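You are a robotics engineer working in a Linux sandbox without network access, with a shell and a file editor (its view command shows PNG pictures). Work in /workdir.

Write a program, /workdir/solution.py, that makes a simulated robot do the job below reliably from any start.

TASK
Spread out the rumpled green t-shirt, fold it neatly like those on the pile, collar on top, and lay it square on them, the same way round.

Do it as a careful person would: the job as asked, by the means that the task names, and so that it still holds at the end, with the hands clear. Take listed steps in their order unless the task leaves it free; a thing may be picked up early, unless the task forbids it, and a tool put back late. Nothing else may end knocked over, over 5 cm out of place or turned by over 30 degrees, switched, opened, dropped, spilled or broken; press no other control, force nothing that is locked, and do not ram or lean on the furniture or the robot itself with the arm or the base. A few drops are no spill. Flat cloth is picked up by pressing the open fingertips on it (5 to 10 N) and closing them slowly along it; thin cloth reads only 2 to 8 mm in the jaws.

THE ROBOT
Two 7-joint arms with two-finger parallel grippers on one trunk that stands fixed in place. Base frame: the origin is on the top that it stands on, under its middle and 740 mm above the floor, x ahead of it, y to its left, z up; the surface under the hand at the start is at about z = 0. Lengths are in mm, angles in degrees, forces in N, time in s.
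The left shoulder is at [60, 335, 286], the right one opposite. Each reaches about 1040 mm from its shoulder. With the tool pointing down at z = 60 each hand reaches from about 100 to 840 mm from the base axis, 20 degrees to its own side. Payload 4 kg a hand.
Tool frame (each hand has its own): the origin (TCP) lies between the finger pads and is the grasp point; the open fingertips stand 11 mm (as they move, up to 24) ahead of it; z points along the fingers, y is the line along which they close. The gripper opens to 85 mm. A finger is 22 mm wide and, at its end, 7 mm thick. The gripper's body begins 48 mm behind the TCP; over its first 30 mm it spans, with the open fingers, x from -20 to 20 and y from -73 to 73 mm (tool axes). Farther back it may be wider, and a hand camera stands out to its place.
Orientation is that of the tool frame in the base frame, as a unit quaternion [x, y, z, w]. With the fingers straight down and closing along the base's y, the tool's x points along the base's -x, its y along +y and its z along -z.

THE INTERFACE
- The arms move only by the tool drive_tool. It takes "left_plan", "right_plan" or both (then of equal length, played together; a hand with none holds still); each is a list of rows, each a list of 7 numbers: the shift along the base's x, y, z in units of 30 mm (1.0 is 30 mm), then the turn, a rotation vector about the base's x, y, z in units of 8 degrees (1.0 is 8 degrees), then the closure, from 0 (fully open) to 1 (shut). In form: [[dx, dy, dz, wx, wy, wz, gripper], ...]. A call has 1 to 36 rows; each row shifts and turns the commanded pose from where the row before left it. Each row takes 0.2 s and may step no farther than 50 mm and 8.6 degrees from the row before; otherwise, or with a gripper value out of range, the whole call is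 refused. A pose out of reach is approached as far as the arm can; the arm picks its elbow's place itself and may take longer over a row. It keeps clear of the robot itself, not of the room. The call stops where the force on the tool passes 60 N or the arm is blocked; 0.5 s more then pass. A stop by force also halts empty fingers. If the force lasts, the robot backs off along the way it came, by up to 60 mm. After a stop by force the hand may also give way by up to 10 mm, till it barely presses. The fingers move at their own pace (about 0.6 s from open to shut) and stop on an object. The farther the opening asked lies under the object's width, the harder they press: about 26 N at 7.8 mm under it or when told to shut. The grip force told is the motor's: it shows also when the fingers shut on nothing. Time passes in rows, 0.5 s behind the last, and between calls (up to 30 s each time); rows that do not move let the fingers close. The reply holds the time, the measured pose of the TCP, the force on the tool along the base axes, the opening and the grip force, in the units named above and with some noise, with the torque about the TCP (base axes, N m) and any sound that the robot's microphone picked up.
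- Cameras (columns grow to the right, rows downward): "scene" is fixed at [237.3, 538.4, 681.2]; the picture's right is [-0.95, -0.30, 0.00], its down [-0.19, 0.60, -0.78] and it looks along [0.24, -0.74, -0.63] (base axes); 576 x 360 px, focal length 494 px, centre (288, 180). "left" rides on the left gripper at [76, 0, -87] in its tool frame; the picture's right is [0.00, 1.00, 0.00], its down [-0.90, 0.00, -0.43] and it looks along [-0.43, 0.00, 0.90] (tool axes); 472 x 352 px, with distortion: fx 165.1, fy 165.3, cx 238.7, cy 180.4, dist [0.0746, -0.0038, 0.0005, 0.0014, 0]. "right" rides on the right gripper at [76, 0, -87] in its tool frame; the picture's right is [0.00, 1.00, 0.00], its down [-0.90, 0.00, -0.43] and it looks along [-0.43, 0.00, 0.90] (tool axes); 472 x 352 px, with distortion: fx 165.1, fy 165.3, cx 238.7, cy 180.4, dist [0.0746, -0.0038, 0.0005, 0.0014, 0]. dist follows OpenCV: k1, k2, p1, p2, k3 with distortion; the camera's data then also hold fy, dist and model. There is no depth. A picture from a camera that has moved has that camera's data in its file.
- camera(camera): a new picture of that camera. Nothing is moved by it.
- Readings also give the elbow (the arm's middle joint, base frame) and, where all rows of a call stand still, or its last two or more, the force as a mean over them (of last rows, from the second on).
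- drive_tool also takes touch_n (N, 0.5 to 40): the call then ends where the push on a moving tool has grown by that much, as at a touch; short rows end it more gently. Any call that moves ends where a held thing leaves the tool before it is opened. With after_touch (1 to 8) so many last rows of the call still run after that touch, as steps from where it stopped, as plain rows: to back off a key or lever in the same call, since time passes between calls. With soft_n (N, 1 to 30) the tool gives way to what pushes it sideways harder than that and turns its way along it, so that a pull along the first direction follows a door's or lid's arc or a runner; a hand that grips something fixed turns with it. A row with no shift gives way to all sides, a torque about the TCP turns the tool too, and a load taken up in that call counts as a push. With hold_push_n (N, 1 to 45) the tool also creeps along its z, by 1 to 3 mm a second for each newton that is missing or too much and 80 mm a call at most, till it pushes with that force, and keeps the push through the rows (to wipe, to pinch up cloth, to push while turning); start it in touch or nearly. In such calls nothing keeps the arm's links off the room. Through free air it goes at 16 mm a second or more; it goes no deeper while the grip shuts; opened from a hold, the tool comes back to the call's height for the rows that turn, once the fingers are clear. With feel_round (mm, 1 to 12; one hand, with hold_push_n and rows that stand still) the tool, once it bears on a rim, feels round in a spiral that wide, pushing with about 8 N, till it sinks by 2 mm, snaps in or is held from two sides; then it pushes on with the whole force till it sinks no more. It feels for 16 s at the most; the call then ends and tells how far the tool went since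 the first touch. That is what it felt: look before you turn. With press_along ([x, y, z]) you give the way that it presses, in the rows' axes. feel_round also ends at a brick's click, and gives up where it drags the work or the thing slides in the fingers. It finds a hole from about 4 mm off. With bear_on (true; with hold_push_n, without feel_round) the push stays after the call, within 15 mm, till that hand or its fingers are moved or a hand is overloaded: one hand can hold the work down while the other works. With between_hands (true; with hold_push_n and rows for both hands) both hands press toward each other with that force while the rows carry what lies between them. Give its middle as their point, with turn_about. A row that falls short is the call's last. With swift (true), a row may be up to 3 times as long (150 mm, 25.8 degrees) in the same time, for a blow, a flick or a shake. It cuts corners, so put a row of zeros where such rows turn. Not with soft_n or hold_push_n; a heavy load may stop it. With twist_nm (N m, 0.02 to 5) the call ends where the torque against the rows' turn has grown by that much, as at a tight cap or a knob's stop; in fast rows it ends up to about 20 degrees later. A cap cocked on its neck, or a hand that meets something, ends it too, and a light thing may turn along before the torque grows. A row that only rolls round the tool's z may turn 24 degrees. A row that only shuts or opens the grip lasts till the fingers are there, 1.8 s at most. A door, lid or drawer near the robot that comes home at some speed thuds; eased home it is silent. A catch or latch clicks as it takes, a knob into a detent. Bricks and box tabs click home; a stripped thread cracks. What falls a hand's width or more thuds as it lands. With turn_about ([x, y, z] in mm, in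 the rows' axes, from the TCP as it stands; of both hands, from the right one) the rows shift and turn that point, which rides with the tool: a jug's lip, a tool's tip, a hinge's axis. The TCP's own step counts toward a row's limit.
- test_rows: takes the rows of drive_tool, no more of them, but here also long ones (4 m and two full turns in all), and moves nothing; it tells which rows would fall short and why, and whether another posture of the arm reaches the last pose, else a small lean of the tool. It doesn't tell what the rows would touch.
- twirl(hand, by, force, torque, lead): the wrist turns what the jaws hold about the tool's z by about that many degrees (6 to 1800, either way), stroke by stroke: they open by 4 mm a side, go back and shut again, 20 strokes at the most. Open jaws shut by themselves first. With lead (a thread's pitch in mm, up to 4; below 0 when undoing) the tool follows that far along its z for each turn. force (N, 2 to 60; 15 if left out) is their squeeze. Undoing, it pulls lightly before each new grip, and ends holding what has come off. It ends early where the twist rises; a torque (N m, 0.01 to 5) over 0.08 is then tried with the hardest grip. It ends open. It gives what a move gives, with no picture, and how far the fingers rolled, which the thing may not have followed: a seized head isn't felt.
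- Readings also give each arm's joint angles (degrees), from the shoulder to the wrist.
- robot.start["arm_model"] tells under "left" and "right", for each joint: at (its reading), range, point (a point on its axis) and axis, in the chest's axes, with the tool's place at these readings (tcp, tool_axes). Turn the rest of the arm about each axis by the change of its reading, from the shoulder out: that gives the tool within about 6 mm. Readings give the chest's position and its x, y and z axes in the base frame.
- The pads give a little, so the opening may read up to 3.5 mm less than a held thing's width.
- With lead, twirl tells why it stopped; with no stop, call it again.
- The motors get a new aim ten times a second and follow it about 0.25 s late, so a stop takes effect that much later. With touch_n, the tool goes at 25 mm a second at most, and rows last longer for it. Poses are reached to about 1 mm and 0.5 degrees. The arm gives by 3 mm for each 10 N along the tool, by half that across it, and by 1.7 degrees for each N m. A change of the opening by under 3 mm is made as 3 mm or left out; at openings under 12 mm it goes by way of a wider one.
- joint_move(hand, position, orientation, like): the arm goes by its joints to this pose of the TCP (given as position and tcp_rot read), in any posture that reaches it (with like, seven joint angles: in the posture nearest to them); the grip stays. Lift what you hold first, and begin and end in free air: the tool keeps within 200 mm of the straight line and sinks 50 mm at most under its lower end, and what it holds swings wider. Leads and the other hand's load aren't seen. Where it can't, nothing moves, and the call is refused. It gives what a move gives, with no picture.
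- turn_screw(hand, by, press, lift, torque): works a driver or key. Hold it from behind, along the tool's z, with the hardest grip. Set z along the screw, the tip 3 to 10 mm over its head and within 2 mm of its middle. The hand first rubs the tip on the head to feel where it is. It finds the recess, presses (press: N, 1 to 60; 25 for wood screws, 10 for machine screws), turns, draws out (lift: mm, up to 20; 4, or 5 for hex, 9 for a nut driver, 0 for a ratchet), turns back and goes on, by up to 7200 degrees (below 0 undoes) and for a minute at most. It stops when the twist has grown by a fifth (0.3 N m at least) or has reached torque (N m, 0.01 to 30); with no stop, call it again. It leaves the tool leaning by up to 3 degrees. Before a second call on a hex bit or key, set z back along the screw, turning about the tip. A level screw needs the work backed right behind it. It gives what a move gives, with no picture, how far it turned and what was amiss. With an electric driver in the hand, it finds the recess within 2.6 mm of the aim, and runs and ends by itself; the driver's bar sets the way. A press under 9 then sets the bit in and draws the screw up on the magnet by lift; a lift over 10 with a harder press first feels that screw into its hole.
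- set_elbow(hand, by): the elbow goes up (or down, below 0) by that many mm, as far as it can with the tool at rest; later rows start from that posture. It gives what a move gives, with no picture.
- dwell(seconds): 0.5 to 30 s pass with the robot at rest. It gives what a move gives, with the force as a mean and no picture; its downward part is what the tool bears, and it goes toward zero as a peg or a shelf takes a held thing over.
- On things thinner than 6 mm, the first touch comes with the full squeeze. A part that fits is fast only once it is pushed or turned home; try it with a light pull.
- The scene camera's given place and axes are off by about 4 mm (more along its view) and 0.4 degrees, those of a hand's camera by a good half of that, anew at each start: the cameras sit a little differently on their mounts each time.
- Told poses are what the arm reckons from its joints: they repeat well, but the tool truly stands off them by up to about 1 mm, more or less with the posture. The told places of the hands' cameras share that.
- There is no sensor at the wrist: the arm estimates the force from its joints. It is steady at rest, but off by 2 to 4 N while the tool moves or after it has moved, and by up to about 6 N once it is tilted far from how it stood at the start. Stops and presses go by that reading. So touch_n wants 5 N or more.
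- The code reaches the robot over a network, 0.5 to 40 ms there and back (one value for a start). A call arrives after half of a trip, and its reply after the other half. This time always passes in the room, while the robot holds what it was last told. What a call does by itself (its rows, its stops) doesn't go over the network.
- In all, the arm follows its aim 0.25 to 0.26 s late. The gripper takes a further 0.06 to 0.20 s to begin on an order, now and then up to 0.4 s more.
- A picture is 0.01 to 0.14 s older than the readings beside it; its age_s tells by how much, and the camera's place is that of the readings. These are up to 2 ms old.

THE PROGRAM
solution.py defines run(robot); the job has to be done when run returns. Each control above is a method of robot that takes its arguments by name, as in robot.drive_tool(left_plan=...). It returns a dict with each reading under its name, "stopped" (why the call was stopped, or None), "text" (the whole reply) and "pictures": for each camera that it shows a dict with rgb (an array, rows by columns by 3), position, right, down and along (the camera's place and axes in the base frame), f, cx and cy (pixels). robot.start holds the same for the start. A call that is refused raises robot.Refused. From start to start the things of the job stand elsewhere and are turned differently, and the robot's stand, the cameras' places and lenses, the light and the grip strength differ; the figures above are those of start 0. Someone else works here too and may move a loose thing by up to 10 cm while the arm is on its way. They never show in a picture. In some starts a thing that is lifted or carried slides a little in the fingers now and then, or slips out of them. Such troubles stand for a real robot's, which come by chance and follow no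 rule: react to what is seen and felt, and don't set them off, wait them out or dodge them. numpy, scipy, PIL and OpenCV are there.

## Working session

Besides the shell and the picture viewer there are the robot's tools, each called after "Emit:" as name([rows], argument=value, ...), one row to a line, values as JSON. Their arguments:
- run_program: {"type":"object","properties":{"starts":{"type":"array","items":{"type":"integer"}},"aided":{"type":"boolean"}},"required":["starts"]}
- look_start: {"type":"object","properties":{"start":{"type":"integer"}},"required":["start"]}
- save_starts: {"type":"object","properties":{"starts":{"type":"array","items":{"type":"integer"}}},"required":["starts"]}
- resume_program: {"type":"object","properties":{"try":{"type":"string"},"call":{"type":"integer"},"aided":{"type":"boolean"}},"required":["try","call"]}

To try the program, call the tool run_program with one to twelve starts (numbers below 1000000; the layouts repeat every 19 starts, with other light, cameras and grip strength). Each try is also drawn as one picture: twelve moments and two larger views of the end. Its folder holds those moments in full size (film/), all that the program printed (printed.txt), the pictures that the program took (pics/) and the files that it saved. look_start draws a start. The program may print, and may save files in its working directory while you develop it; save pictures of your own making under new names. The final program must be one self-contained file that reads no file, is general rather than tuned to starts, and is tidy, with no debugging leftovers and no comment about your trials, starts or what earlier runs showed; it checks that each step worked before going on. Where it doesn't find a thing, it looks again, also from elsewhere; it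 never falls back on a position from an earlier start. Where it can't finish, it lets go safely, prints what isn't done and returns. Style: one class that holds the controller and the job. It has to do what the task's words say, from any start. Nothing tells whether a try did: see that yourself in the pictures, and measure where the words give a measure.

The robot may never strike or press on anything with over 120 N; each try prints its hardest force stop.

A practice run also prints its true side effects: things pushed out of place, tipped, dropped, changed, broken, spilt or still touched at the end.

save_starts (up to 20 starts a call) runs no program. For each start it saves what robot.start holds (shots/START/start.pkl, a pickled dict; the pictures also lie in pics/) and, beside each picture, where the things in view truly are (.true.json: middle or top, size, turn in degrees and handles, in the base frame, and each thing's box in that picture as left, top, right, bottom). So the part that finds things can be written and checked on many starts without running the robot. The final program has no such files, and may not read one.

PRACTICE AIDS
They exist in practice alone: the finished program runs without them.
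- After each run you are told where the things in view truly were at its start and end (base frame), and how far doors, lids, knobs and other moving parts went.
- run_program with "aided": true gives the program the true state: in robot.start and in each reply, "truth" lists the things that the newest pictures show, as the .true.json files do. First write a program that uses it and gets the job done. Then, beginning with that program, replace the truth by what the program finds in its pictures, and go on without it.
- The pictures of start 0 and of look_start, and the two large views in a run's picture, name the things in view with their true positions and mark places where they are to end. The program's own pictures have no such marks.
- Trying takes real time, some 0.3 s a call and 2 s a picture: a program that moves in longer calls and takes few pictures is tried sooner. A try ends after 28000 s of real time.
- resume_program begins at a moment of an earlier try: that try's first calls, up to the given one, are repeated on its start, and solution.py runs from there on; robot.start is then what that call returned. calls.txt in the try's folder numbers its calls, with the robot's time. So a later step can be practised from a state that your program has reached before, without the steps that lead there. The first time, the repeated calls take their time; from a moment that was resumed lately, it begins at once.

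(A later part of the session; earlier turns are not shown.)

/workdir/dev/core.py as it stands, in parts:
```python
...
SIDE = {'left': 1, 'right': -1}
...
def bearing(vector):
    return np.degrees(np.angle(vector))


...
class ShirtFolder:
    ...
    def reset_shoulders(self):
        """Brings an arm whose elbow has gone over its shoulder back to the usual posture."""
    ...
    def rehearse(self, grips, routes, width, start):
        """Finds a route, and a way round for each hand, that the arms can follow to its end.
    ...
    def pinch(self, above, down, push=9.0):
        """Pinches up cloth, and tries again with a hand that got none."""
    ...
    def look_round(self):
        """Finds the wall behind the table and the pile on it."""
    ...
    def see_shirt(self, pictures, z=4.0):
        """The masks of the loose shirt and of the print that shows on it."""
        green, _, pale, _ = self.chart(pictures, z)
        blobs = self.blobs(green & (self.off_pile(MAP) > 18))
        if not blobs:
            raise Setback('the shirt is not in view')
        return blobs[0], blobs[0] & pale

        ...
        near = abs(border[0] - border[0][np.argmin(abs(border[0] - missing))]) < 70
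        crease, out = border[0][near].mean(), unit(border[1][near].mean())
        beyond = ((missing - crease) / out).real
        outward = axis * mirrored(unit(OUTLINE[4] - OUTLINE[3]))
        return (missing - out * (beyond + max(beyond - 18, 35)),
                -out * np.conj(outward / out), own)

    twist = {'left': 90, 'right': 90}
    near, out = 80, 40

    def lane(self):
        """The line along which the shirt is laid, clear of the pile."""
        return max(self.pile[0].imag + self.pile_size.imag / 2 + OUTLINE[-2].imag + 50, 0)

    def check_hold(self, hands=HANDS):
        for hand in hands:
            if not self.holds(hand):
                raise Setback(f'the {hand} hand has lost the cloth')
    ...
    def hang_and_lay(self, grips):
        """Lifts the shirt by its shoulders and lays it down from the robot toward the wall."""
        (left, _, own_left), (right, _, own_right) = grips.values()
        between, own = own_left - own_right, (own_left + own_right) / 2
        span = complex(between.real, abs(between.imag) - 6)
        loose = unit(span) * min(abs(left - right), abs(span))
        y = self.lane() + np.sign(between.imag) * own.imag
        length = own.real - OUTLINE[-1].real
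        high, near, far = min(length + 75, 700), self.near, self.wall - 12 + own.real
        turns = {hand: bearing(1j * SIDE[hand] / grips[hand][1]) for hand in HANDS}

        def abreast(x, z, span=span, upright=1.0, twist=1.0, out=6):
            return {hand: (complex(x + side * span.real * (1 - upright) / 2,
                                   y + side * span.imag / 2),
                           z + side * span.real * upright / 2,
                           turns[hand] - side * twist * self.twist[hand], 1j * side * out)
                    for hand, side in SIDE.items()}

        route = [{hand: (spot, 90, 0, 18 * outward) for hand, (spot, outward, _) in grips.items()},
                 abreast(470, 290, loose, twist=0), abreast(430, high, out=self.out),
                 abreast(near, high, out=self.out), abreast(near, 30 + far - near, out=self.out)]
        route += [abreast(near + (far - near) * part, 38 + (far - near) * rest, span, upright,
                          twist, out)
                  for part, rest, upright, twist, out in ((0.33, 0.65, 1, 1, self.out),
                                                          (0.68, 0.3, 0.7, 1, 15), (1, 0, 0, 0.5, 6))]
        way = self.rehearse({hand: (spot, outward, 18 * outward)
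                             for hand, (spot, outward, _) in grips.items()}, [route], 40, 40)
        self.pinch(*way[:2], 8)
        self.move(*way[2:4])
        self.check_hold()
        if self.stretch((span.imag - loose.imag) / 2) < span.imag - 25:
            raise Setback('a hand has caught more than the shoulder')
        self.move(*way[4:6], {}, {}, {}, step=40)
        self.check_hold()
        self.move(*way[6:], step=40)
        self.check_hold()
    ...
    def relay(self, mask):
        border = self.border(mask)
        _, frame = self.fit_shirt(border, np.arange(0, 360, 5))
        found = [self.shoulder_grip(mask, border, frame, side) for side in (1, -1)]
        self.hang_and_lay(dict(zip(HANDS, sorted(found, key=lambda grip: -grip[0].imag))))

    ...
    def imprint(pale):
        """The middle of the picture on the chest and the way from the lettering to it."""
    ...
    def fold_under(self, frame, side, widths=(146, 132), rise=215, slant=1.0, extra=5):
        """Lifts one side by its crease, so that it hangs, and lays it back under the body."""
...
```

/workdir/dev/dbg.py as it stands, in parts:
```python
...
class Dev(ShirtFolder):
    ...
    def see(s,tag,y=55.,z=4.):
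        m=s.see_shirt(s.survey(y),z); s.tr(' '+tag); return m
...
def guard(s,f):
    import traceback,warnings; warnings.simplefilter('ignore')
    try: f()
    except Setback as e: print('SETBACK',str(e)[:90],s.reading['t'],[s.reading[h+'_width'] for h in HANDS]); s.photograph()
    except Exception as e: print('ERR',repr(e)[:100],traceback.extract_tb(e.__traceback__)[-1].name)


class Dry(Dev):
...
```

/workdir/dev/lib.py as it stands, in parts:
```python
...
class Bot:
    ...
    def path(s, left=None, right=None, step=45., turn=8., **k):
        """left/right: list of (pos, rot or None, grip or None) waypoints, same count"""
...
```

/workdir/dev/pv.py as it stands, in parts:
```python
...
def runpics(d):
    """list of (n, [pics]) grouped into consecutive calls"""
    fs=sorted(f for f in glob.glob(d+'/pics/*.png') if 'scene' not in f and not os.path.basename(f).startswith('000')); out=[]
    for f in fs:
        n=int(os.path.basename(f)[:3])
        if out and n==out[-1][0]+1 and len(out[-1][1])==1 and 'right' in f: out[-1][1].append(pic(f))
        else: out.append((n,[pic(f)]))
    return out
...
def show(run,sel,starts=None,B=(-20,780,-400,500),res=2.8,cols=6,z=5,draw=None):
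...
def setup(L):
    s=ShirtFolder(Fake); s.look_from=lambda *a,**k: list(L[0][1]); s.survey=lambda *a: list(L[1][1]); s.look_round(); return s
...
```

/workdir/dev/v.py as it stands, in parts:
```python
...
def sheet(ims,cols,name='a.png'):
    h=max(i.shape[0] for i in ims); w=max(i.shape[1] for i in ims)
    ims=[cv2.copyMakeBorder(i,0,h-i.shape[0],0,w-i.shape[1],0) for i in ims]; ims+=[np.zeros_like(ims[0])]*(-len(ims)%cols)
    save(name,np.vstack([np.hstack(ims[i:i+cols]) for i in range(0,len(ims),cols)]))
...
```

Emit:
run_program(starts=[0,1,2,3,4,5,6,7,9,12,16,18], aided=true)

```text
start 0: the program ran to its end; ended at 24 s after 13 calls; force stops 0; side effects: show tee is still touched; picture: runs/019_start0/film.png
truly, at the start (base frame, mm): green t-shirt middle [368.0, 57.0, 9.0], its own corners (two of the hem, then the upper outer ends) [[257.0, -39.0, 10.0], [419.0, -54.0, 38.0], [339.0, -225.0, 1.0], [268.0, 67.0, 7.0]], the middle of its top edge [598.0, 60.0, 2.0], 39% lying open; folded green t-shirt middle [345.0, -491.0, 29.0], turned -89.0 degrees; folded green t-shirt middle [363.0, -498.0, 9.0], turned -91.0 degrees
truly, at the end (base frame, mm): green t-shirt middle [422.0, 33.0, 79.0], its own corners (two of the hem, then the upper outer ends) [[368.0, -73.0, 27.0], [351.0, -90.0, 46.0], [507.0, -144.0, 42.0], [417.0, 115.0, 78.0]], the middle of its top edge [509.0, -23.0, 198.0], 19% lying open
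v 2  p 3.1 2.7 st141>162SETBACK a hand has caught more than the shoulder 23.7 [2.7, 2.0]

start 1: the program ran to its end; ended at 31 s after 15 calls; force stops 0; side effects: show tee is still touched; picture: runs/019_start1/film.png
truly, at the start (base frame, mm): green t-shirt middle [357.0, -19.0, 9.0], its own corners (two of the hem, then the upper outer ends) [[294.0, -151.0, 10.0], [449.0, -99.0, 38.0], [445.0, -288.0, 1.0], [262.0, -50.0, 7.0]], the middle of its top edge [566.0, 78.0, 2.0], 39% lying open; folded green t-shirt middle [395.0, -491.0, 29.0], turned -89.0 degrees; folded green t-shirt middle [413.0, -498.0, 9.0], turned -91.0 degrees
truly, at the end (base frame, mm): green t-shirt middle [421.0, 3.0, 92.0], its own corners (two of the hem, then the upper outer ends) [[394.0, -122.0, 41.0], [380.0, -130.0, 51.0], [536.0, -66.0, 67.0], [403.0, 89.0, 87.0]], the middle of its top edge [497.0, -34.0, 222.0], 17% lying open
v 7  p 3.6 0.8 p 4.8 st142>149SETBACK a hand has caught more than the shoulder 31.3 [3.2, 4.0]

start 2: the program ran to its end; ended at 24 s after 13 calls; force stops 0; side effects: show tee is still touched; picture: runs/019_start2/film.png
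truly, at the start (base frame, mm): green t-shirt middle [388.0, 4.0, 9.0], its own corners (two of the hem, then the upper outer ends) [[342.0, -135.0, 10.0], [489.0, -65.0, 38.0], [507.0, -253.0, 1.0], [298.0, -38.0, 7.0]], the middle of its top edge [585.0, 124.0, 2.0], 39% lying open; folded green t-shirt middle [395.0, -491.0, 29.0], turned -89.0 degrees; folded green t-shirt middle [413.0, -498.0, 9.0], turned -91.0 degrees
truly, at the end (base frame, mm): green t-shirt middle [416.0, 8.0, 86.0], its own corners (two of the hem, then the upper outer ends) [[379.0, -119.0, 37.0], [349.0, -113.0, 55.0], [534.0, -70.0, 55.0], [415.0, 117.0, 74.0]], the middle of its top edge [495.0, -31.0, 210.0], 17% lying open
v 1  p 3.5 3.2 st146>154SETBACK a hand has caught more than the shoulder 24.1 [3.2, 3.2]

start 3: the program ran to its end; ended at 26 s after 13 calls; force stops 0; side effects: show tee is still touched; picture: runs/019_start3/film.png
truly, at the start (base frame, mm): green t-shirt middle [306.0, -22.0, 9.0], its own corners (two of the hem, then the upper outer ends) [[229.0, -146.0, 10.0], [388.0, -112.0, 38.0], [363.0, -299.0, 1.0], [209.0, -42.0, 7.0]], the middle of its top edge [525.0, 50.0, 2.0], 39% lying open; folded green t-shirt middle [345.0, -541.0, 29.0], turned -89.0 degrees; folded green t-shirt middle [363.0, -548.0, 9.0], turned -91.0 degrees
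truly, at the end (base frame, mm): green t-shirt middle [420.0, 9.0, 85.0], its own corners (two of the hem, then the upper outer ends) [[392.0, -112.0, 41.0], [376.0, -119.0, 50.0], [525.0, -108.0, 51.0], [421.0, 94.0, 81.0]], the middle of its top edge [506.0, -32.0, 205.0], 18% lying open
v 4  p 3.5 2.4 st137>148SETBACK a hand has caught more than the shoulder 26.1 [3.5, 2.4]

start 4: the program ran to its end; ended at 32 s after 14 calls; force stops 0; side effects: show tee is still touched; picture: runs/019_start4/film.png
truly, at the start (base frame, mm): green t-shirt middle [353.0, 100.0, 9.0], its own corners (two of the hem, then the upper outer ends) [[284.0, -29.0, 10.0], [441.0, 16.0, 38.0], [427.0, -173.0, 1.0], [257.0, 73.0, 7.0]], the middle of its top edge [567.0, 186.0, 2.0], 39% lying open; folded green t-shirt middle [395.0, -391.0, 29.0], turned -89.0 degrees; folded green t-shirt middle [413.0, -398.0, 9.0], turned -91.0 degrees
truly, at the end (base frame, mm): green t-shirt middle [422.0, 66.0, 82.0], its own corners (two of the hem, then the upper outer ends) [[376.0, -42.0, 45.0], [354.0, -65.0, 42.0], [450.0, -103.0, 55.0], [413.0, 121.0, 68.0]], the middle of its top edge [512.0, 18.0, 213.0], 18% lying open
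v 6  RS9 p 3.9 2.3 st141>154SETBACK a hand has caught more than the shoulder 32.3 [3.7, 2.3]

start 5: the program ran to its end; ended at 24 s after 13 calls; force stops 0; side effects: show tee is still touched; picture: runs/019_start5/film.png
truly, at the start (base frame, mm): green t-shirt middle [390.0, -33.0, 9.0], its own corners (two of the hem, then the upper outer ends) [[303.0, -150.0, 10.0], [465.0, -130.0, 38.0], [423.0, -314.0, 1.0], [291.0, -45.0, 7.0]], the middle of its top edge [615.0, 19.0, 2.0], 39% lying open; folded green t-shirt middle [395.0, -541.0, 29.0], turned -89.0 degrees; folded green t-shirt middle [413.0, -548.0, 9.0], turned -91.0 degrees
truly, at the end (base frame, mm): green t-shirt middle [417.0, 0.0, 80.0], its own corners (two of the hem, then the upper outer ends) [[393.0, -126.0, 44.0], [378.0, -142.0, 52.0], [492.0, -144.0, 54.0], [413.0, 113.0, 75.0]], the middle of its top edge [517.0, -26.0, 200.0], 19% lying open
v 8  p 2.8 2.8 st140>161SETBACK a hand has caught more than the shoulder 24.3 [2.4, 2.4]

start 6: the program ran to its end; ended at 28 s after 13 calls; force stops 0; side effects: show tee is still touched; picture: runs/019_start6/film.png
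truly, at the start (base frame, mm): green t-shirt middle [377.0, 4.0, 9.0], its own corners (two of the hem, then the upper outer ends) [[340.0, -137.0, 10.0], [483.0, -58.0, 38.0], [513.0, -244.0, 1.0], [290.0, -44.0, 7.0]], the middle of its top edge [566.0, 137.0, 2.0], 39% lying open
truly, at the end (base frame, mm): green t-shirt middle [418.0, 10.0, 82.0], its own corners (two of the hem, then the upper outer ends) [[395.0, -111.0, 42.0], [365.0, -120.0, 55.0], [479.0, -132.0, 49.0], [398.0, 99.0, 79.0]], the middle of its top edge [509.0, -33.0, 205.0], 18% lying open
v 0  p 2.8 3.7 st133>142SETBACK a hand has caught more than the shoulder 27.9 [2.8, 2.3]

start 7: the program ran to its end; ended at 7 s after 12 calls; force stops 0; side effects: none; picture: runs/019_start7/film.png
truly, at the start (base frame, mm): green t-shirt middle [379.0, 38.0, 9.0], its own corners (two of the hem, then the upper outer ends) [[282.0, -72.0, 10.0], [445.0, -65.0, 38.0], [388.0, -245.0, 1.0], [279.0, 34.0, 7.0]], the middle of its top edge [607.0, 72.0, 2.0], 39% lying open; folded green t-shirt middle [395.0, -491.0, 29.0], turned -89.0 degrees; folded green t-shirt middle [413.0, -498.0, 9.0], turned -91.0 degrees
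truly, at the end (base frame, mm): green t-shirt middle [379.0, 38.0, 9.0], its own corners (two of the hem, then the upper outer ends) [[282.0, -72.0, 10.0], [445.0, -65.0, 38.0], [388.0, -245.0, 1.0], [279.0, 34.0, 7.0]], the middle of its top edge [607.0, 72.0, 2.0], 39% lying open
v 5 SETBACK the arms cannot follow the route 5.8 [85.1, 85.1]

start 9: the program ran to its end; ended at 15 s after 13 calls; force stops 0; side effects: none; picture: runs/019_start9/film.png
truly, at the start (base frame, mm): green t-shirt middle [406.0, 117.0, 9.0], its own corners (two of the hem, then the upper outer ends) [[323.0, -4.0, 10.0], [484.0, 23.0, 38.0], [450.0, -163.0, 1.0], [307.0, 101.0, 7.0]], the middle of its top edge [628.0, 178.0, 2.0], 39% lying open; folded green t-shirt middle [395.0, -391.0, 29.0], turned -89.0 degrees
truly, at the end (base frame, mm): green t-shirt middle [406.0, 117.0, 9.0], its own corners (two of the hem, then the upper outer ends) [[323.0, -4.0, 10.0], [484.0, 23.0, 38.0], [450.0, -163.0, 1.0], [307.0, 101.0, 7.0]], the middle of its top edge [628.0, 178.0, 2.0], 39% lying open
v 10  RS9SETBACK the arms cannot follow the route 14.6 [85.3, 85.3]

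start 12: the program ran to its end; ended at 6 s after 12 calls; force stops 0; side effects: none; picture: runs/019_start12/film.png
truly, at the start (base frame, mm): green t-shirt middle [434.0, 36.0, 9.0], its own corners (two of the hem, then the upper outer ends) [[335.0, -73.0, 10.0], [499.0, -68.0, 38.0], [440.0, -248.0, 1.0], [335.0, 33.0, 7.0]], the middle of its top edge [663.0, 67.0, 2.0], 39% lying open; folded green t-shirt middle [395.0, -491.0, 29.0], turned -89.0 degrees; folded green t-shirt middle [413.0, -498.0, 9.0], turned -91.0 degrees
truly, at the end (base frame, mm): green t-shirt middle [434.0, 36.0, 9.0], its own corners (two of the hem, then the upper outer ends) [[335.0, -73.0, 10.0], [499.0, -68.0, 38.0], [440.0, -248.0, 1.0], [335.0, 33.0, 7.0]], the middle of its top edge [663.0, 67.0, 2.0], 39% lying open
v 3 SETBACK the arms cannot follow the route 5.3 [85.2, 85.2]

start 16: the program ran to its end; ended at 7 s after 12 calls; force stops 0; side effects: none; picture: runs/019_start16/film.png
truly, at the start (base frame, mm): green t-shirt middle [395.0, 64.0, 9.0], its own corners (two of the hem, then the upper outer ends) [[312.0, -57.0, 10.0], [473.0, -30.0, 38.0], [439.0, -216.0, 1.0], [296.0, 48.0, 7.0]], the middle of its top edge [617.0, 126.0, 2.0], 39% lying open; folded green t-shirt middle [345.0, -441.0, 29.0], turned -89.0 degrees; folded green t-shirt middle [363.0, -448.0, 9.0], turned -91.0 degrees
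truly, at the end (base frame, mm): green t-shirt middle [395.0, 64.0, 9.0], its own corners (two of the hem, then the upper outer ends) [[312.0, -57.0, 10.0], [473.0, -30.0, 38.0], [439.0, -216.0, 1.0], [296.0, 48.0, 7.0]], the middle of its top edge [617.0, 126.0, 2.0], 39% lying open
v 11 SETBACK the arms cannot follow the route 5.9 [85.2, 85.2]

start 18: the program ran to its end; ended at 6 s after 12 calls; force stops 0; side effects: none; picture: runs/019_start18/film.png
truly, at the start (base frame, mm): green t-shirt middle [426.0, -6.0, 9.0], its own corners (two of the hem, then the upper outer ends) [[315.0, -102.0, 10.0], [477.0, -117.0, 38.0], [397.0, -288.0, 1.0], [326.0, 4.0, 7.0]], the middle of its top edge [656.0, -3.0, 2.0], 39% lying open; folded green t-shirt middle [395.0, -541.0, 29.0], turned -89.0 degrees; folded green t-shirt middle [413.0, -548.0, 9.0], turned -91.0 degrees
truly, at the end (base frame, mm): green t-shirt middle [426.0, -6.0, 9.0], its own corners (two of the hem, then the upper outer ends) [[315.0, -102.0, 10.0], [477.0, -117.0, 38.0], [397.0, -288.0, 1.0], [326.0, 4.0, 7.0]], the middle of its top edge [656.0, -3.0, 2.0], 39% lying open
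v 9 SETBACK the arms cannot follow the route 5.3 [85.3, 85.3]
```

```bash
cd /workdir/dev; ls ../runs/019_start6/film ../runs/019_start6/pics | head -40; cat ../runs/019_start6/calls.txt; python - <<'E'
import cv2,glob,numpy as np
from v import sheet
ims=[cv2.imread(f)[...,::-1] for f in sorted(glob.glob('/workdir/runs/019_start6/film/*'))[-3:]+sorted(glob.glob('/workdir/runs/019_start6/pics/*.png'))[-2:]+sorted(glob.glob('/workdir/runs/019_start1/film/*'))[-1:]]
sheet(ims,3)
E
```

```text
../runs/019_start6/film:
00_0s.png
01_0s.png
02_6s.png
03_6s.png
04_13s.png
05_13s.png
06_22s.png
07_22s.png
08_28s.png
09_28s.png
10_28s.png
11_28s.png

../runs/019_start6/pics:
000_left.json
000_left.png
000_right.json
000_right.png
000_scene.json
000_scene.png
002_left.json
002_left.png
003_right.json
003_right.png
006_left.json
006_left.png
007_right.json
007_right.png
016_left.json
016_left.png
017_right.json
017_right.png
1 3.1 s drive_tool
2 3.1 s camera
3 3.2 s camera
4 6.1 s drive_tool
5 6.1 s camera
6 6.1 s camera
7 6.8 s test_rows
8 12.8 s drive_tool
9 21.9 s drive_tool
10 26.9 s drive_tool
11 27.9 s drive_tool
12 28.0 s camera
13 28.0 s camera
```

View /workdir/dev/a.png

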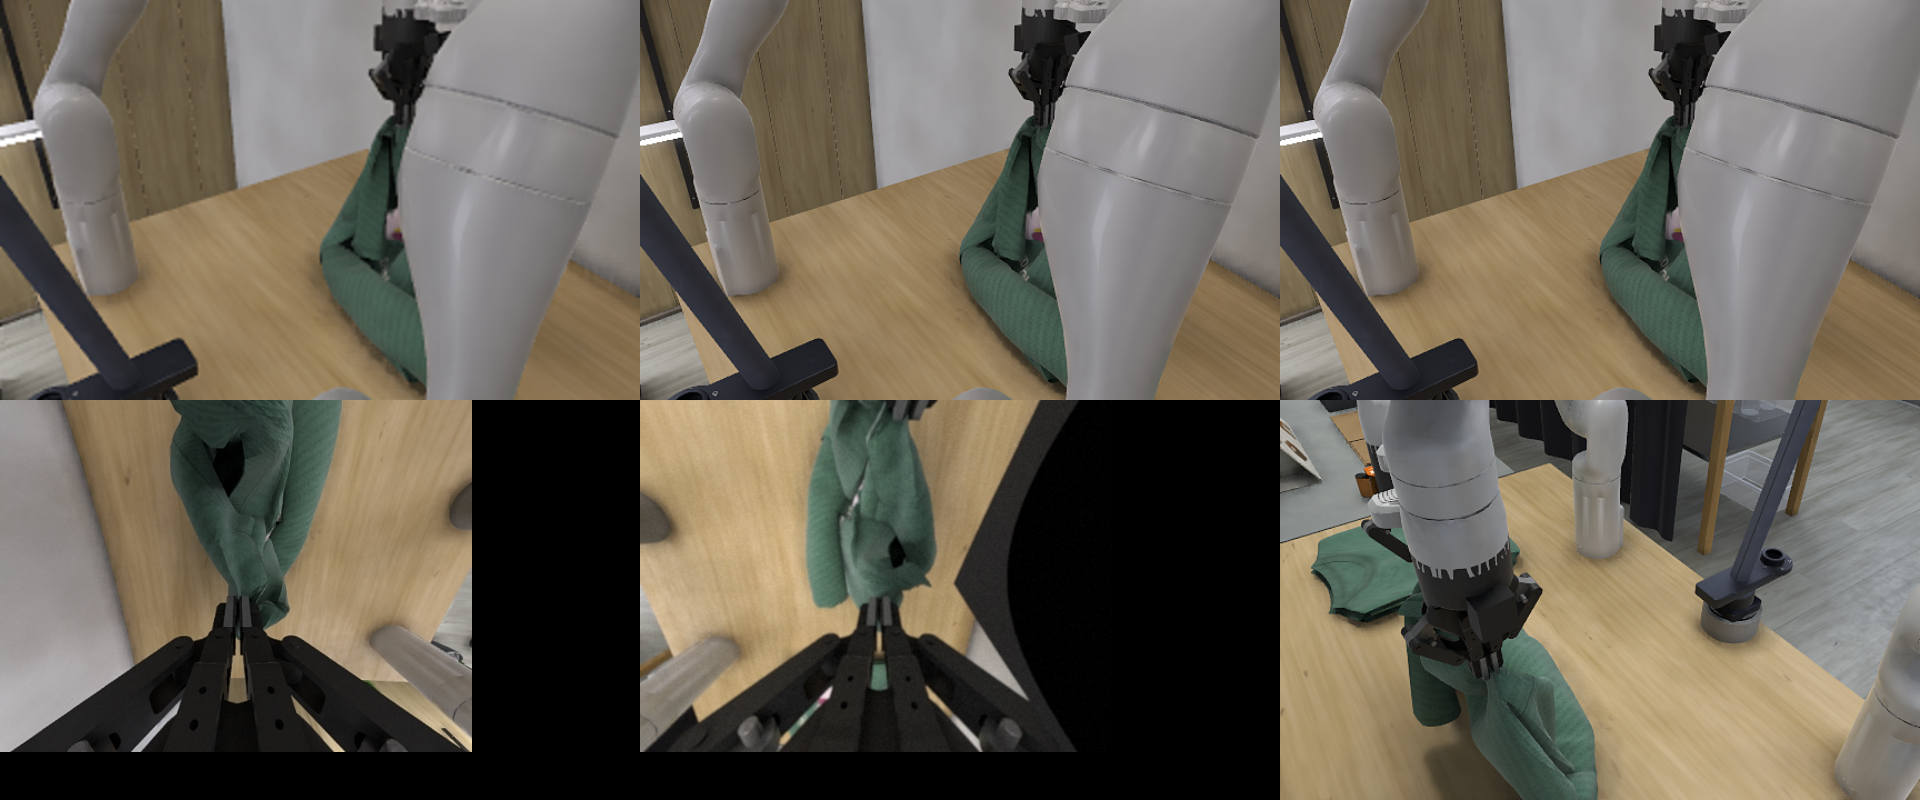

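```bash
cd /workdir; cp solution.py dev/exp_f.py; sed -i 's/abreast(470, 290, loose, twist=0)/abreast(470, 290, loose, twist=0, out=30)/; s/(spot, 90, 0, 18 \* outward)/(spot, 90, 0, 18 * outward + 12j * SIDE[hand])/' dev/core.py
cat > solution.py <<'E'
import sys; sys.path.insert(0,'/workdir/dev')
from dbg import *
def T(n,g):
    print('\n',n,end=' ')
    try: g()
    except Setback: print('FAIL',end='')
def run(robot):
    d=Dev(robot); ps=d.look_round(); d.reset_shoulders(); s=Dry(robot); s.aim=d.aim; s.wall,s.pile,s.pile_size=d.wall,d.pile,d.pile_size
    for tr,tl,trr,near,out in [((125,),90,90,80,40),((125,),120,90,80,40),((300,),90,0,80,40),((300,),90,0,80,10),((300,),90,0,110,0),((300,),90,0,80,70)]:
        s.tries=tr; s.twist={'left':tl,'right':trr}; s.near=near; s.out=out; T('lay',lambda:s.relay(s.see_shirt(ps)[0]))
E
```

```text
(no output)
```

Emit:
run_program(starts=[7,9], aided=true)

```text
start 7: the program ran to its end; ended at 8 s after 21 calls; force stops 0; side effects: none; picture: runs/020_start7/film.png
truly, at the start (base frame, mm): green t-shirt middle [379.0, 38.0, 9.0], its own corners (two of the hem, then the upper outer ends) [[282.0, -72.0, 10.0], [445.0, -65.0, 38.0], [388.0, -245.0, 1.0], [279.0, 34.0, 7.0]], the middle of its top edge [607.0, 72.0, 2.0], 39% lying open; folded green t-shirt middle [395.0, -491.0, 29.0], turned -89.0 degrees; folded green t-shirt middle [413.0, -498.0, 9.0], turned -91.0 degrees
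truly, at the end (base frame, mm): green t-shirt middle [379.0, 38.0, 9.0], its own corners (two of the hem, then the upper outer ends) [[282.0, -72.0, 10.0], [445.0, -65.0, 38.0], [388.0, -245.0, 1.0], [279.0, 34.0, 7.0]], the middle of its top edge [607.0, 72.0, 2.0], 39% lying open

 lay ok [192, -126]; 
 lay ok [192, -126]; 
 lay BAD r-4joint 6 [80,-277,618,55,-22,-90] BAD r-4joint 6 [80,-277,618,55,-22,-270] BAD r-4joint 6 [80,-277,618,55,-22,-90] BAD r-4joint 6 [80,-277,618,55,-22,-270] FAIL
 lay BAD l-4joint 6 [80,153,689,57,32,0] BAD l-4joint 6 [80,153,689,57,32,0] BAD l-4joint 6 [80,153,689,57,32,180] BAD l-4joint 6 [80,153,689,57,32,180] FAIL
 lay BAD r-4joint 6 [110,-277,618,45,-7,-90] BAD r-4joint 6 [110,-277,618,45,-7,-270] BAD r-4joint 6 [110,-277,618,45,-7,-90] BAD r-4joint 6 [110,-277,618,45,-7,-270] FAIL
 lay ok [192, -136];

start 9: the program ran to its end; ended at 17 s after 25 calls; force stops 0; side effects: none; picture: runs/020_start9/film.png
truly, at the start (base frame, mm): green t-shirt middle [406.0, 117.0, 9.0], its own corners (two of the hem, then the upper outer ends) [[323.0, -4.0, 10.0], [484.0, 23.0, 38.0], [450.0, -163.0, 1.0], [307.0, 101.0, 7.0]], the middle of its top edge [628.0, 178.0, 2.0], 39% lying open; folded green t-shirt middle [395.0, -391.0, 29.0], turned -89.0 degrees
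truly, at the end (base frame, mm): green t-shirt middle [406.0, 117.0, 9.0], its own corners (two of the hem, then the upper outer ends) [[323.0, -4.0, 10.0], [484.0, 23.0, 38.0], [450.0, -163.0, 1.0], [307.0, 101.0, 7.0]], the middle of its top edge [628.0, 178.0, 2.0], 39% lying open
 RS8
 lay ok [200, -120]; 
 lay BAD l-4joint 6 [80,193,689,57,30,-30] BAD l-4joint 6 [80,193,689,57,30,-30] BAD l-4joint 6 [80,193,689,57,30,150] BAD l-4joint 6 [80,193,689,57,30,150] FAIL
 lay BAD r-4joint 6 [80,-236,618,55,-17,-89] BAD r-4joint 6 [80,-236,618,55,-17,-270] BAD r-4joint 6 [80,-236,618,55,-17,-89] BAD r-4joint 6 [80,-236,618,55,-17,-270] FAIL
 lay BAD l-4joint 6 [80,193,689,55,22,0] BAD l-4joint 6 [80,193,689,55,22,0] BAD l-4joint 6 [80,193,689,55,22,180] BAD l-4joint 6 [80,193,689,55,22,180] FAIL
 lay BAD l-5joint 6 [270,193,689,0,8,0] BAD l-5joint 6 [270,193,689,0,8,0] BAD l-5joint 6 [270,193,689,0,8,180] BAD l-5joint 6 [270,193,689,0,8,180] FAIL
 lay ok [200, -131];
```

```bash
cd /workdir; python - <<'E'
s=open('dev/core.py').read()
a=s.index("        route = [{hand: (spot, 90, 0, 18 * outward + 12j"); b=s.index("        self.pinch(*way[:2], 8)")
s=s[:a]+'''        def route(near, out):
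            stops = [{hand: (spot, 90, 0, 18 * outward + 12j * SIDE[hand])
                      for hand, (spot, outward, _) in grips.items()},
                     abreast(470, 290, loose, twist=0, out=30), abreast(430, high, out=out),
                     abreast(near, high, out=out), abreast(near, 30 + far - near, out=out)]
            return stops + [
                abreast(near + (far - near) * part, 38 + (far - near) * rest, span, *rest_of)
                for part, rest, *rest_of in ((0.33, 0.65, 1, 1, 0.8 * out), (0.68, 0.3, 0.7, 1, 25),
                                             (1, 0, 0, 0.5, 10))]

        way = self.rehearse({hand: (spot, outward, 18 * outward)
                             for hand, (spot, outward, _) in grips.items()},
                            [route(80, 65), route(80, 75), route(115, 70), route(150, 60)], 40, 40)
'''+s[b:]
s=s.replace("high, near, far = min(length + 75, 700), self.near, self.wall - 12 + own.real","high, far = min(length + 75, 700), self.wall - 12 + own.real").replace("    near, out = 80, 40\n","")
open('dev/core.py','w').write(s)
E
sed "s/claim('f')/claim('g')/" dev/exp_f.py > solution.py
```

```text
(no output)
```

Emit:
run_program(starts=[0,1,2,3,4,5,6,7,9,12,16,18], aided=true)

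```text
start 0: the program ran to its end; ended at 49 s after 22 calls; force stops 0; side effects: show tee is still touched; picture: runs/021_start0/film.png
truly, at the start (base frame, mm): green t-shirt middle [368.0, 57.0, 9.0], its own corners (two of the hem, then the upper outer ends) [[257.0, -39.0, 10.0], [419.0, -54.0, 38.0], [339.0, -225.0, 1.0], [268.0, 67.0, 7.0]], the middle of its top edge [598.0, 60.0, 2.0], 39% lying open; folded green t-shirt middle [345.0, -491.0, 29.0], turned -89.0 degrees; folded green t-shirt middle [363.0, -498.0, 9.0], turned -91.0 degrees
truly, at the end (base frame, mm): green t-shirt middle [376.0, 31.0, 9.0], its own corners (two of the hem, then the upper outer ends) [[113.0, 136.0, 1.0], [75.0, -69.0, 2.0], [463.0, -116.0, 1.0], [461.0, 250.0, 1.0]], the middle of its top edge [632.0, 2.0, 17.0], 66% lying open
v 7  p 3.1 3.1 st141>259 lay t41 o0.66 z48| f701+15j 0SETBACK stopped in row 8 (right hand): the held thing left the tool; the commanded pose is now the 49.3 [10.5, 9.5]

start 1: the program ran to its end; ended at 82 s after 29 calls; force stops 0; side effects: show tee is still touched; picture: runs/021_start1/film.png
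truly, at the start (base frame, mm): green t-shirt middle [357.0, -19.0, 9.0], its own corners (two of the hem, then the upper outer ends) [[294.0, -151.0, 10.0], [449.0, -99.0, 38.0], [445.0, -288.0, 1.0], [262.0, -50.0, 7.0]], the middle of its top edge [566.0, 78.0, 2.0], 39% lying open; folded green t-shirt middle [395.0, -491.0, 29.0], turned -89.0 degrees; folded green t-shirt middle [413.0, -498.0, 9.0], turned -91.0 degrees
truly, at the end (base frame, mm): green t-shirt middle [421.0, 6.0, 6.0], its own corners (two of the hem, then the upper outer ends) [[75.0, 193.0, 15.0], [67.0, -203.0, 8.0], [590.0, -334.0, 1.0], [489.0, 258.0, 14.0]], the middle of its top edge [686.0, 2.0, 18.0], 84% lying open
v 5  p 3.6 0.8 p 3.6 st286>429 lay t54 o0.84 z46| f747+2j -3 p 3.2 0.0 p 0.8 p 0.0SETBACK the fingers get no cloth 81.9 [3.2, 58.4]

start 2: the program ran to its end; ended at 64 s after 27 calls; force stops 0; side effects: show tee is still touched; picture: runs/021_start2/film.png
truly, at the start (base frame, mm): green t-shirt middle [388.0, 4.0, 9.0], its own corners (two of the hem, then the upper outer ends) [[342.0, -135.0, 10.0], [489.0, -65.0, 38.0], [507.0, -253.0, 1.0], [298.0, -38.0, 7.0]], the middle of its top edge [585.0, 124.0, 2.0], 39% lying open; folded green t-shirt middle [395.0, -491.0, 29.0], turned -89.0 degrees; folded green t-shirt middle [413.0, -498.0, 9.0], turned -91.0 degrees
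truly, at the end (base frame, mm): green t-shirt middle [423.0, 2.0, 7.0], its own corners (two of the hem, then the upper outer ends) [[118.0, 143.0, 2.0], [64.0, -201.0, 16.0], [579.0, -329.0, 1.0], [531.0, 243.0, 1.0]], the middle of its top edge [668.0, 4.0, 16.0], 79% lying open
v 3  p 4.5 3.2 st291>431 lay t45 o0.8 z37| f749-5j -4 p 0.0 0.0 p 0.0 0.0 p 0.0 0.0SETBACK the fingers get no cloth 64.1 [58.4, 57.9]

start 3: the program ran to its end; ended at 69 s after 27 calls; force stops 0; side effects: show tee is still touched; picture: runs/021_start3/film.png
truly, at the start (base frame, mm): green t-shirt middle [306.0, -22.0, 9.0], its own corners (two of the hem, then the upper outer ends) [[229.0, -146.0, 10.0], [388.0, -112.0, 38.0], [363.0, -299.0, 1.0], [209.0, -42.0, 7.0]], the middle of its top edge [525.0, 50.0, 2.0], 39% lying open; folded green t-shirt middle [345.0, -541.0, 29.0], turned -89.0 degrees; folded green t-shirt middle [363.0, -548.0, 9.0], turned -91.0 degrees
truly, at the end (base frame, mm): green t-shirt middle [374.0, 46.0, 9.0], its own corners (two of the hem, then the upper outer ends) [[78.0, 143.0, 7.0], [24.0, -92.0, 2.0], [446.0, -184.0, 20.0], [456.0, 221.0, 5.0]], the middle of its top edge [610.0, 3.0, 10.0], 63% lying open
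v 1  p 3.5 1.9 st138>261 lay t43 o0.63 z42| f701+10j -4 p 7.3 0.0 p 0.0 p 0.0SETBACK the fingers get no cloth 68.4 [7.3, 58.3]

start 4: the program ran to its end; ended at 74 s after 28 calls; force stops 0; side effects: none; picture: runs/021_start4/film.png
truly, at the start (base frame, mm): green t-shirt middle [353.0, 100.0, 9.0], its own corners (two of the hem, then the upper outer ends) [[284.0, -29.0, 10.0], [441.0, 16.0, 38.0], [427.0, -173.0, 1.0], [257.0, 73.0, 7.0]], the middle of its top edge [567.0, 186.0, 2.0], 39% lying open; folded green t-shirt middle [395.0, -391.0, 29.0], turned -89.0 degrees; folded green t-shirt middle [413.0, -398.0, 9.0], turned -91.0 degrees
truly, at the end (base frame, mm): green t-shirt middle [426.0, 74.0, 11.0], its own corners (two of the hem, then the upper outer ends) [[133.0, 145.0, 2.0], [72.0, -52.0, 2.0], [521.0, -135.0, 1.0], [532.0, 212.0, 1.0]], the middle of its top edge [667.0, 58.0, 27.0], 56% lying open
v 10  RS8 p 3.7 2.3 st142>262 lay t54 o0.56 z46| f757+40j -6 p 0.0 0.0 p 0.0 0.0 p 0.0 0.0SETBACK the fingers get no cloth 74.1 [58.0, 58.0]

start 5: the program ran to its end; ended at 86 s after 35 calls; force stops 0; side effects: none; picture: runs/021_start5/film.png
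truly, at the start (base frame, mm): green t-shirt middle [390.0, -33.0, 9.0], its own corners (two of the hem, then the upper outer ends) [[303.0, -150.0, 10.0], [465.0, -130.0, 38.0], [423.0, -314.0, 1.0], [291.0, -45.0, 7.0]], the middle of its top edge [615.0, 19.0, 2.0], 39% lying open; folded green t-shirt middle [395.0, -541.0, 29.0], turned -89.0 degrees; folded green t-shirt middle [413.0, -548.0, 9.0], turned -91.0 degrees
truly, at the end (base frame, mm): green t-shirt middle [433.0, -21.0, 16.0], its own corners (two of the hem, then the upper outer ends) [[147.0, -50.0, 4.0], [111.0, -113.0, 2.0], [499.0, -160.0, 24.0], [619.0, 55.0, 1.0]], the middle of its top edge [699.0, 26.0, 15.0], 42% lying open; folded green t-shirt middle [395.0, -541.0, 29.0], turned -89.0 degrees; folded green t-shirt middle [413.0, -548.0, 9.0], turned -91.0 degrees
v 6  p 3.2 2.0 st139>262 lay t42 o0.59 z49| f725+19j 12 p 3.2 4.8 L t67 o0.42 z66| f745-8j 6 p 0.0 0.0 p 0.0 0.0 p 0.0 0.0SETBACK the fingers get no cloth 86.5 [58.4, 58.4]

start 6: the program ran to its end; ended at 65 s after 27 calls; force stops 0; side effects: show tee is still touched; picture: runs/021_start6/film.png
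truly, at the start (base frame, mm): green t-shirt middle [377.0, 4.0, 9.0], its own corners (two of the hem, then the upper outer ends) [[340.0, -137.0, 10.0], [483.0, -58.0, 38.0], [513.0, -244.0, 1.0], [290.0, -44.0, 7.0]], the middle of its top edge [566.0, 137.0, 2.0], 39% lying open
truly, at the end (base frame, mm): green t-shirt middle [404.0, 48.0, 10.0], its own corners (two of the hem, then the upper outer ends) [[106.0, 207.0, 2.0], [53.0, -95.0, 5.0], [442.0, -156.0, 18.0], [472.0, 259.0, 13.0]], the middle of its top edge [687.0, 10.0, 21.0], 66% lying open
v 8  p 3.2 3.2 st134>263 lay t45 o0.66 z47| f739-0j -3 p 4.8 0.0 p 0.0 p 0.0SETBACK the fingers get no cloth 64.9 [4.8, 57.5]

start 7: the program ran to its end; ended at 21 s after 12 calls; force stops 0; side effects: show tee is still touched; picture: runs/021_start7/film.png
truly, at the start (base frame, mm): green t-shirt middle [379.0, 38.0, 9.0], its own corners (two of the hem, then the upper outer ends) [[282.0, -72.0, 10.0], [445.0, -65.0, 38.0], [388.0, -245.0, 1.0], [279.0, 34.0, 7.0]], the middle of its top edge [607.0, 72.0, 2.0], 39% lying open; folded green t-shirt middle [395.0, -491.0, 29.0], turned -89.0 degrees; folded green t-shirt middle [413.0, -498.0, 9.0], turned -91.0 degrees
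truly, at the end (base frame, mm): green t-shirt middle [391.0, 34.0, 16.0], its own corners (two of the hem, then the upper outer ends) [[292.0, -73.0, 10.0], [454.0, -64.0, 38.0], [403.0, -244.0, 1.0], [297.0, 32.0, 5.0]], the middle of its top edge [604.0, 63.0, 10.0], 35% lying open
v 4  p 3.5 6.8[]
SETBACK stopped in row 4 (right hand): the held thing left the tool; the commanded pose is now the 20.6 [3.3, 0.0]

start 9: the program ran to its end; ended at 54 s after 32 calls; force stops 0; side effects: none; picture: runs/021_start9/film.png
truly, at the start (base frame, mm): green t-shirt middle [406.0, 117.0, 9.0], its own corners (two of the hem, then the upper outer ends) [[323.0, -4.0, 10.0], [484.0, 23.0, 38.0], [450.0, -163.0, 1.0], [307.0, 101.0, 7.0]], the middle of its top edge [628.0, 178.0, 2.0], 39% lying open; folded green t-shirt middle [395.0, -391.0, 29.0], turned -89.0 degrees
truly, at the end (base frame, mm): green t-shirt middle [389.0, 55.0, 10.0], its own corners (two of the hem, then the upper outer ends) [[62.0, 205.0, 2.0], [87.0, -67.0, 12.0], [475.0, -204.0, 1.0], [442.0, 275.0, 1.0]], the middle of its top edge [690.0, 67.0, 3.0], 67% lying open
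v 2  RS8 p 2.3 2.3 st138>262 lay t53 o0.67 z50| f684+110j 29SETBACK the arms cannot follow the route 53.0 [85.3, 85.3]

start 12: the program ran to its end; ended at 76 s after 25 calls; force stops 0; side effects: show tee is still touched; picture: runs/021_start12/film.png
truly, at the start (base frame, mm): green t-shirt middle [434.0, 36.0, 9.0], its own corners (two of the hem, then the upper outer ends) [[335.0, -73.0, 10.0], [499.0, -68.0, 38.0], [440.0, -248.0, 1.0], [335.0, 33.0, 7.0]], the middle of its top edge [663.0, 67.0, 2.0], 39% lying open; folded green t-shirt middle [395.0, -491.0, 29.0], turned -89.0 degrees; folded green t-shirt middle [413.0, -498.0, 9.0], turned -91.0 degrees
truly, at the end (base frame, mm): green t-shirt middle [375.0, -33.0, 9.0], its own corners (two of the hem, then the upper outer ends) [[86.0, 118.0, 16.0], [56.0, -224.0, 2.0], [591.0, -332.0, 1.0], [364.0, 189.0, 3.0]], the middle of its top edge [624.0, 10.0, 18.0], 69% lying open
v 9  p 4.1 2.9 st284>431 lay t44 o0.81 z42| f731-17j -5 p 2.9 0.0 p 1.7SETBACK the right hand has lost the cloth 76.2 [2.4, 0.0]

start 16: the program ran to its end; ended at 68 s after 27 calls; force stops 0; side effects: show tee is still touched; picture: runs/021_start16/film.png
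truly, at the start (base frame, mm): green t-shirt middle [395.0, 64.0, 9.0], its own corners (two of the hem, then the upper outer ends) [[312.0, -57.0, 10.0], [473.0, -30.0, 38.0], [439.0, -216.0, 1.0], [296.0, 48.0, 7.0]], the middle of its top edge [617.0, 126.0, 2.0], 39% lying open; folded green t-shirt middle [345.0, -441.0, 29.0], turned -89.0 degrees; folded green t-shirt middle [363.0, -448.0, 9.0], turned -91.0 degrees
truly, at the end (base frame, mm): green t-shirt middle [370.0, 7.0, 7.0], its own corners (two of the hem, then the upper outer ends) [[53.0, 178.0, 7.0], [76.0, -191.0, 2.0], [487.0, -304.0, 13.0], [416.0, 214.0, 22.0]], the middle of its top edge [631.0, 8.0, 18.0], 73% lying open
v 11  p 3.6 2.0 st287>432 lay t43 o0.74 z48| f695+13j -1 p 4.8 0.0 p 0.0 p 0.0SETBACK the fingers get no cloth 68.3 [4.8, 58.5]

start 18: the program ran to its end; ended at 74 s after 27 calls; force stops 0; side effects: show tee is still touched; picture: runs/021_start18/film.png
truly, at the start (base frame, mm): green t-shirt middle [426.0, -6.0, 9.0], its own corners (two of the hem, then the upper outer ends) [[315.0, -102.0, 10.0], [477.0, -117.0, 38.0], [397.0, -288.0, 1.0], [326.0, 4.0, 7.0]], the middle of its top edge [656.0, -3.0, 2.0], 39% lying open; folded green t-shirt middle [395.0, -541.0, 29.0], turned -89.0 degrees; folded green t-shirt middle [413.0, -548.0, 9.0], turned -91.0 degrees
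truly, at the end (base frame, mm): green t-shirt middle [418.0, 40.0, 11.0], its own corners (two of the hem, then the upper outer ends) [[102.0, 129.0, 1.0], [112.0, -106.0, 2.0], [559.0, -132.0, 5.0], [523.0, 216.0, 1.0]], the middle of its top edge [670.0, 2.0, 16.0], 58% lying open
v 0  p 3.1 2.4 st142>264 lay t42 o0.58 z45| f746+3j -2 p 6.5 0.0 p 0.0 p 0.0SETBACK the fingers get no cloth 74.0 [6.5, 58.5]
```

```bash
cd /workdir/dev; cat > t.py <<'E'
from pv import *
show('021',[2],starts=[0,1,2,3,4,5,6,9,12,16,18],cols=6,B=(-30,780,-380,380),res=2.4)
E
python t.py
```

```text
(no output)
```

View /workdir/dev/a.png

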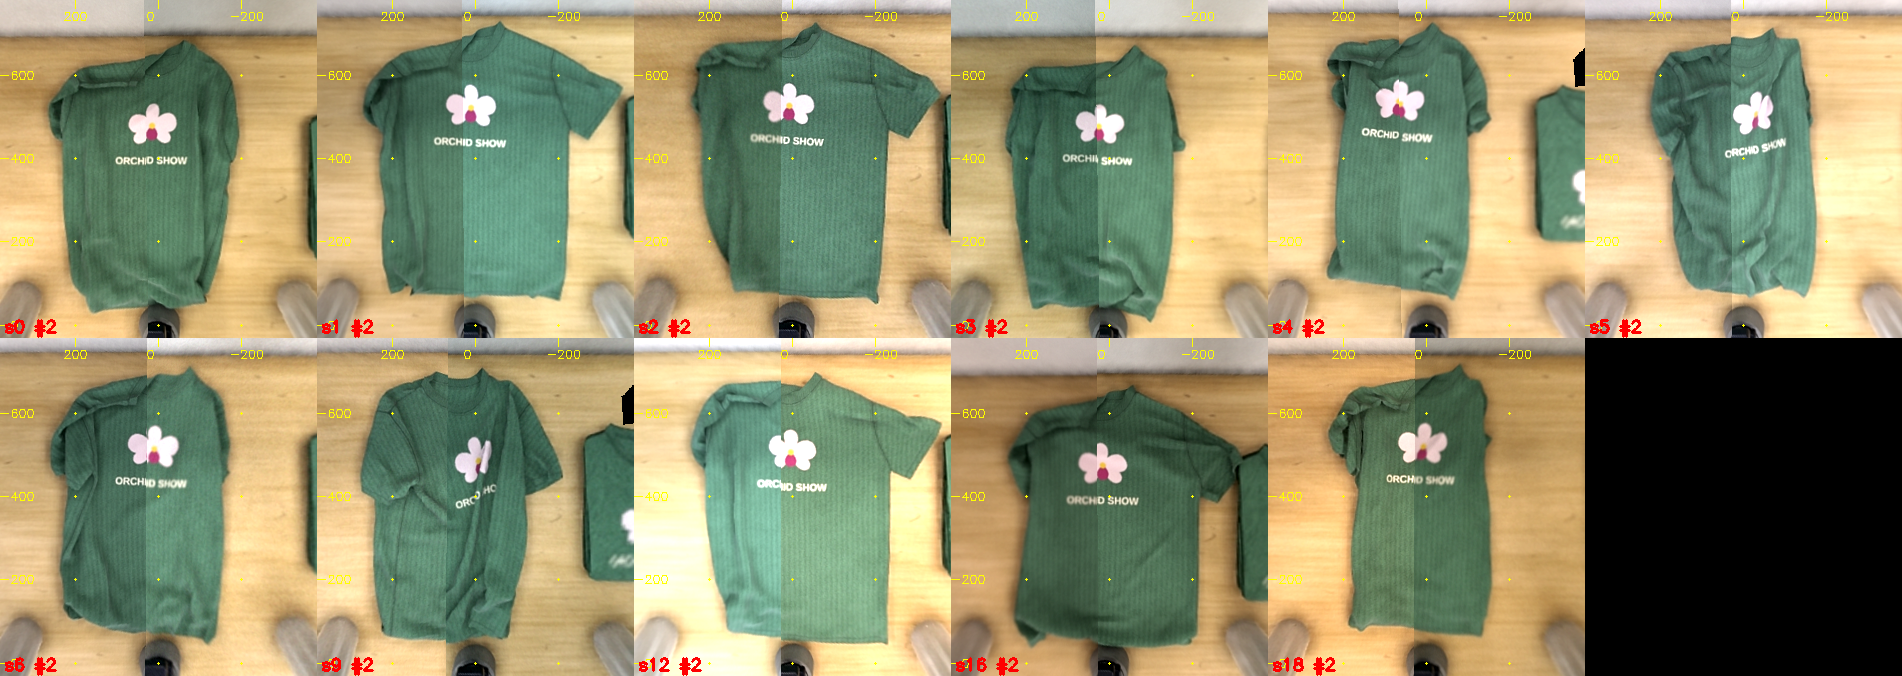

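```bash
cd /workdir
cat runs/021_start1/calls.txt | sed -n 12,22p; grep -n "camera" runs/021_start2/calls.txt runs/021_start12/calls.txt runs/021_start16/calls.txt | cut -c1-60
cat >> dev/dbg.py <<'E'

def resumed(robot,d):
    from pv import runpics,setup
    o=setup(runpics('/workdir/runs/'+d)); s=Dev(robot); s.wall,s.pile,s.pile_size=o.wall,o.pile,o.pile_size; return s
def frame(s,tag):
    m,p=s.see(tag,s.lane()+30); c,a=s.imprint(p); f=(c+221*a,a); print(f'f{f[0]:.0f} {bearing(a):.0f}',end=''); return m,f
E
cat > solution.py <<'E'
import sys; sys.path.insert(0,'/workdir/dev')
from dbg import *
def run(robot):
    s=resumed(robot,'021_start1')
    def job():
        m,f=frame(s,'lay'); s.fold_under(f,-1); frame(s,'R')
    guard(s,job)
E
```

```text
12 34.8 s drive_tool
13 38.3 s drive_tool
14 43.5 s drive_tool
15 48.9 s drive_tool
16 51.0 s drive_tool
17 54.0 s drive_tool
18 54.0 s camera
19 54.0 s camera
20 54.2 s test_rows
21 58.8 s drive_tool
22 65.7 s drive_tool
runs/021_start2/calls.txt:2:2 3.1 s camera
runs/021_start2/calls.txt:3:3 3.2 s camera
runs/021_start2/calls.txt:5:5 5.5 s camera
runs/021_start2/calls.txt:6:6 5.5 s camera
runs/021_start2/calls.txt:16:16 44.8 s camera
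runs/021_start2/calls.txt:17:17 44.8 s camera
runs/021_start2/calls.txt:26:26 64.1 s camera
runs/021_start2/calls.txt:27:27 64.2 s camera
runs/021_start12/calls.txt:2:2 3.0 s camera
runs/021_start12/calls.txt:3:3 3.0 s camera
runs/021_start12/calls.txt:5:5 5.3 s camera
runs/021_start12/calls.txt:6:6 5.3 s camera
runs/021_start12/calls.txt:16:16 43.5 s camera
runs/021_start12/calls.txt:17:17 43.5 s camera
runs/021_start12/calls.txt:24:24 76.3 s camera
runs/021_start12/calls.txt:25:25 76.3 s camera
runs/021_start16/calls.txt:2:2 3.1 s camera
runs/021_start16/calls.txt:3:3 3.1 s camera
runs/021_start16/calls.txt:5:5 6.0 s camera
runs/021_start16/calls.txt:6:6 6.0 s camera
runs/021_start16/calls.txt:16:16 43.2 s camera
runs/021_start16/calls.txt:17:17 43.2 s camera
runs/021_start16/calls.txt:26:26 68.3 s camera
runs/021_start16/calls.txt:27:27 68.3 s camera
```

Emit:
resume_program(try="021_start1", call=17, aided=true)

```text
start 1: the program ran to its end; ended at 81 s after 13 calls; force stops 0; side effects: show tee is still touched; picture: runs/022_start1/film.png
truly, at the start (base frame, mm): green t-shirt middle [357.0, -19.0, 9.0], its own corners (two of the hem, then the upper outer ends) [[294.0, -151.0, 10.0], [449.0, -99.0, 38.0], [445.0, -288.0, 1.0], [262.0, -50.0, 7.0]], the middle of its top edge [566.0, 78.0, 2.0], 39% lying open; folded green t-shirt middle [395.0, -491.0, 29.0], turned -89.0 degrees; folded green t-shirt middle [413.0, -498.0, 9.0], turned -91.0 degrees
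truly, at the end (base frame, mm): green t-shirt middle [424.0, 3.0, 6.0], its own corners (two of the hem, then the upper outer ends) [[76.0, 204.0, 10.0], [67.0, -203.0, 8.0], [609.0, -329.0, 1.0], [495.0, 258.0, 14.0]], the middle of its top edge [697.0, -14.0, 21.0], 84% lying open; folded green t-shirt middle [395.0, -491.0, 29.0], turned -89.0 degrees; folded green t-shirt middle [413.0, -498.0, 9.0], turned -91.0 degrees
 lay t56 o0.84 z46| f747+2j -3 p 3.6 0.0 p 0.0 p 0.0SETBACK the fingers get no cloth 80.8 [3.6, 58.0]
```

```bash
ls /workdir/runs | tail -3
```

```text
021_start7
021_start9
022_start1
```

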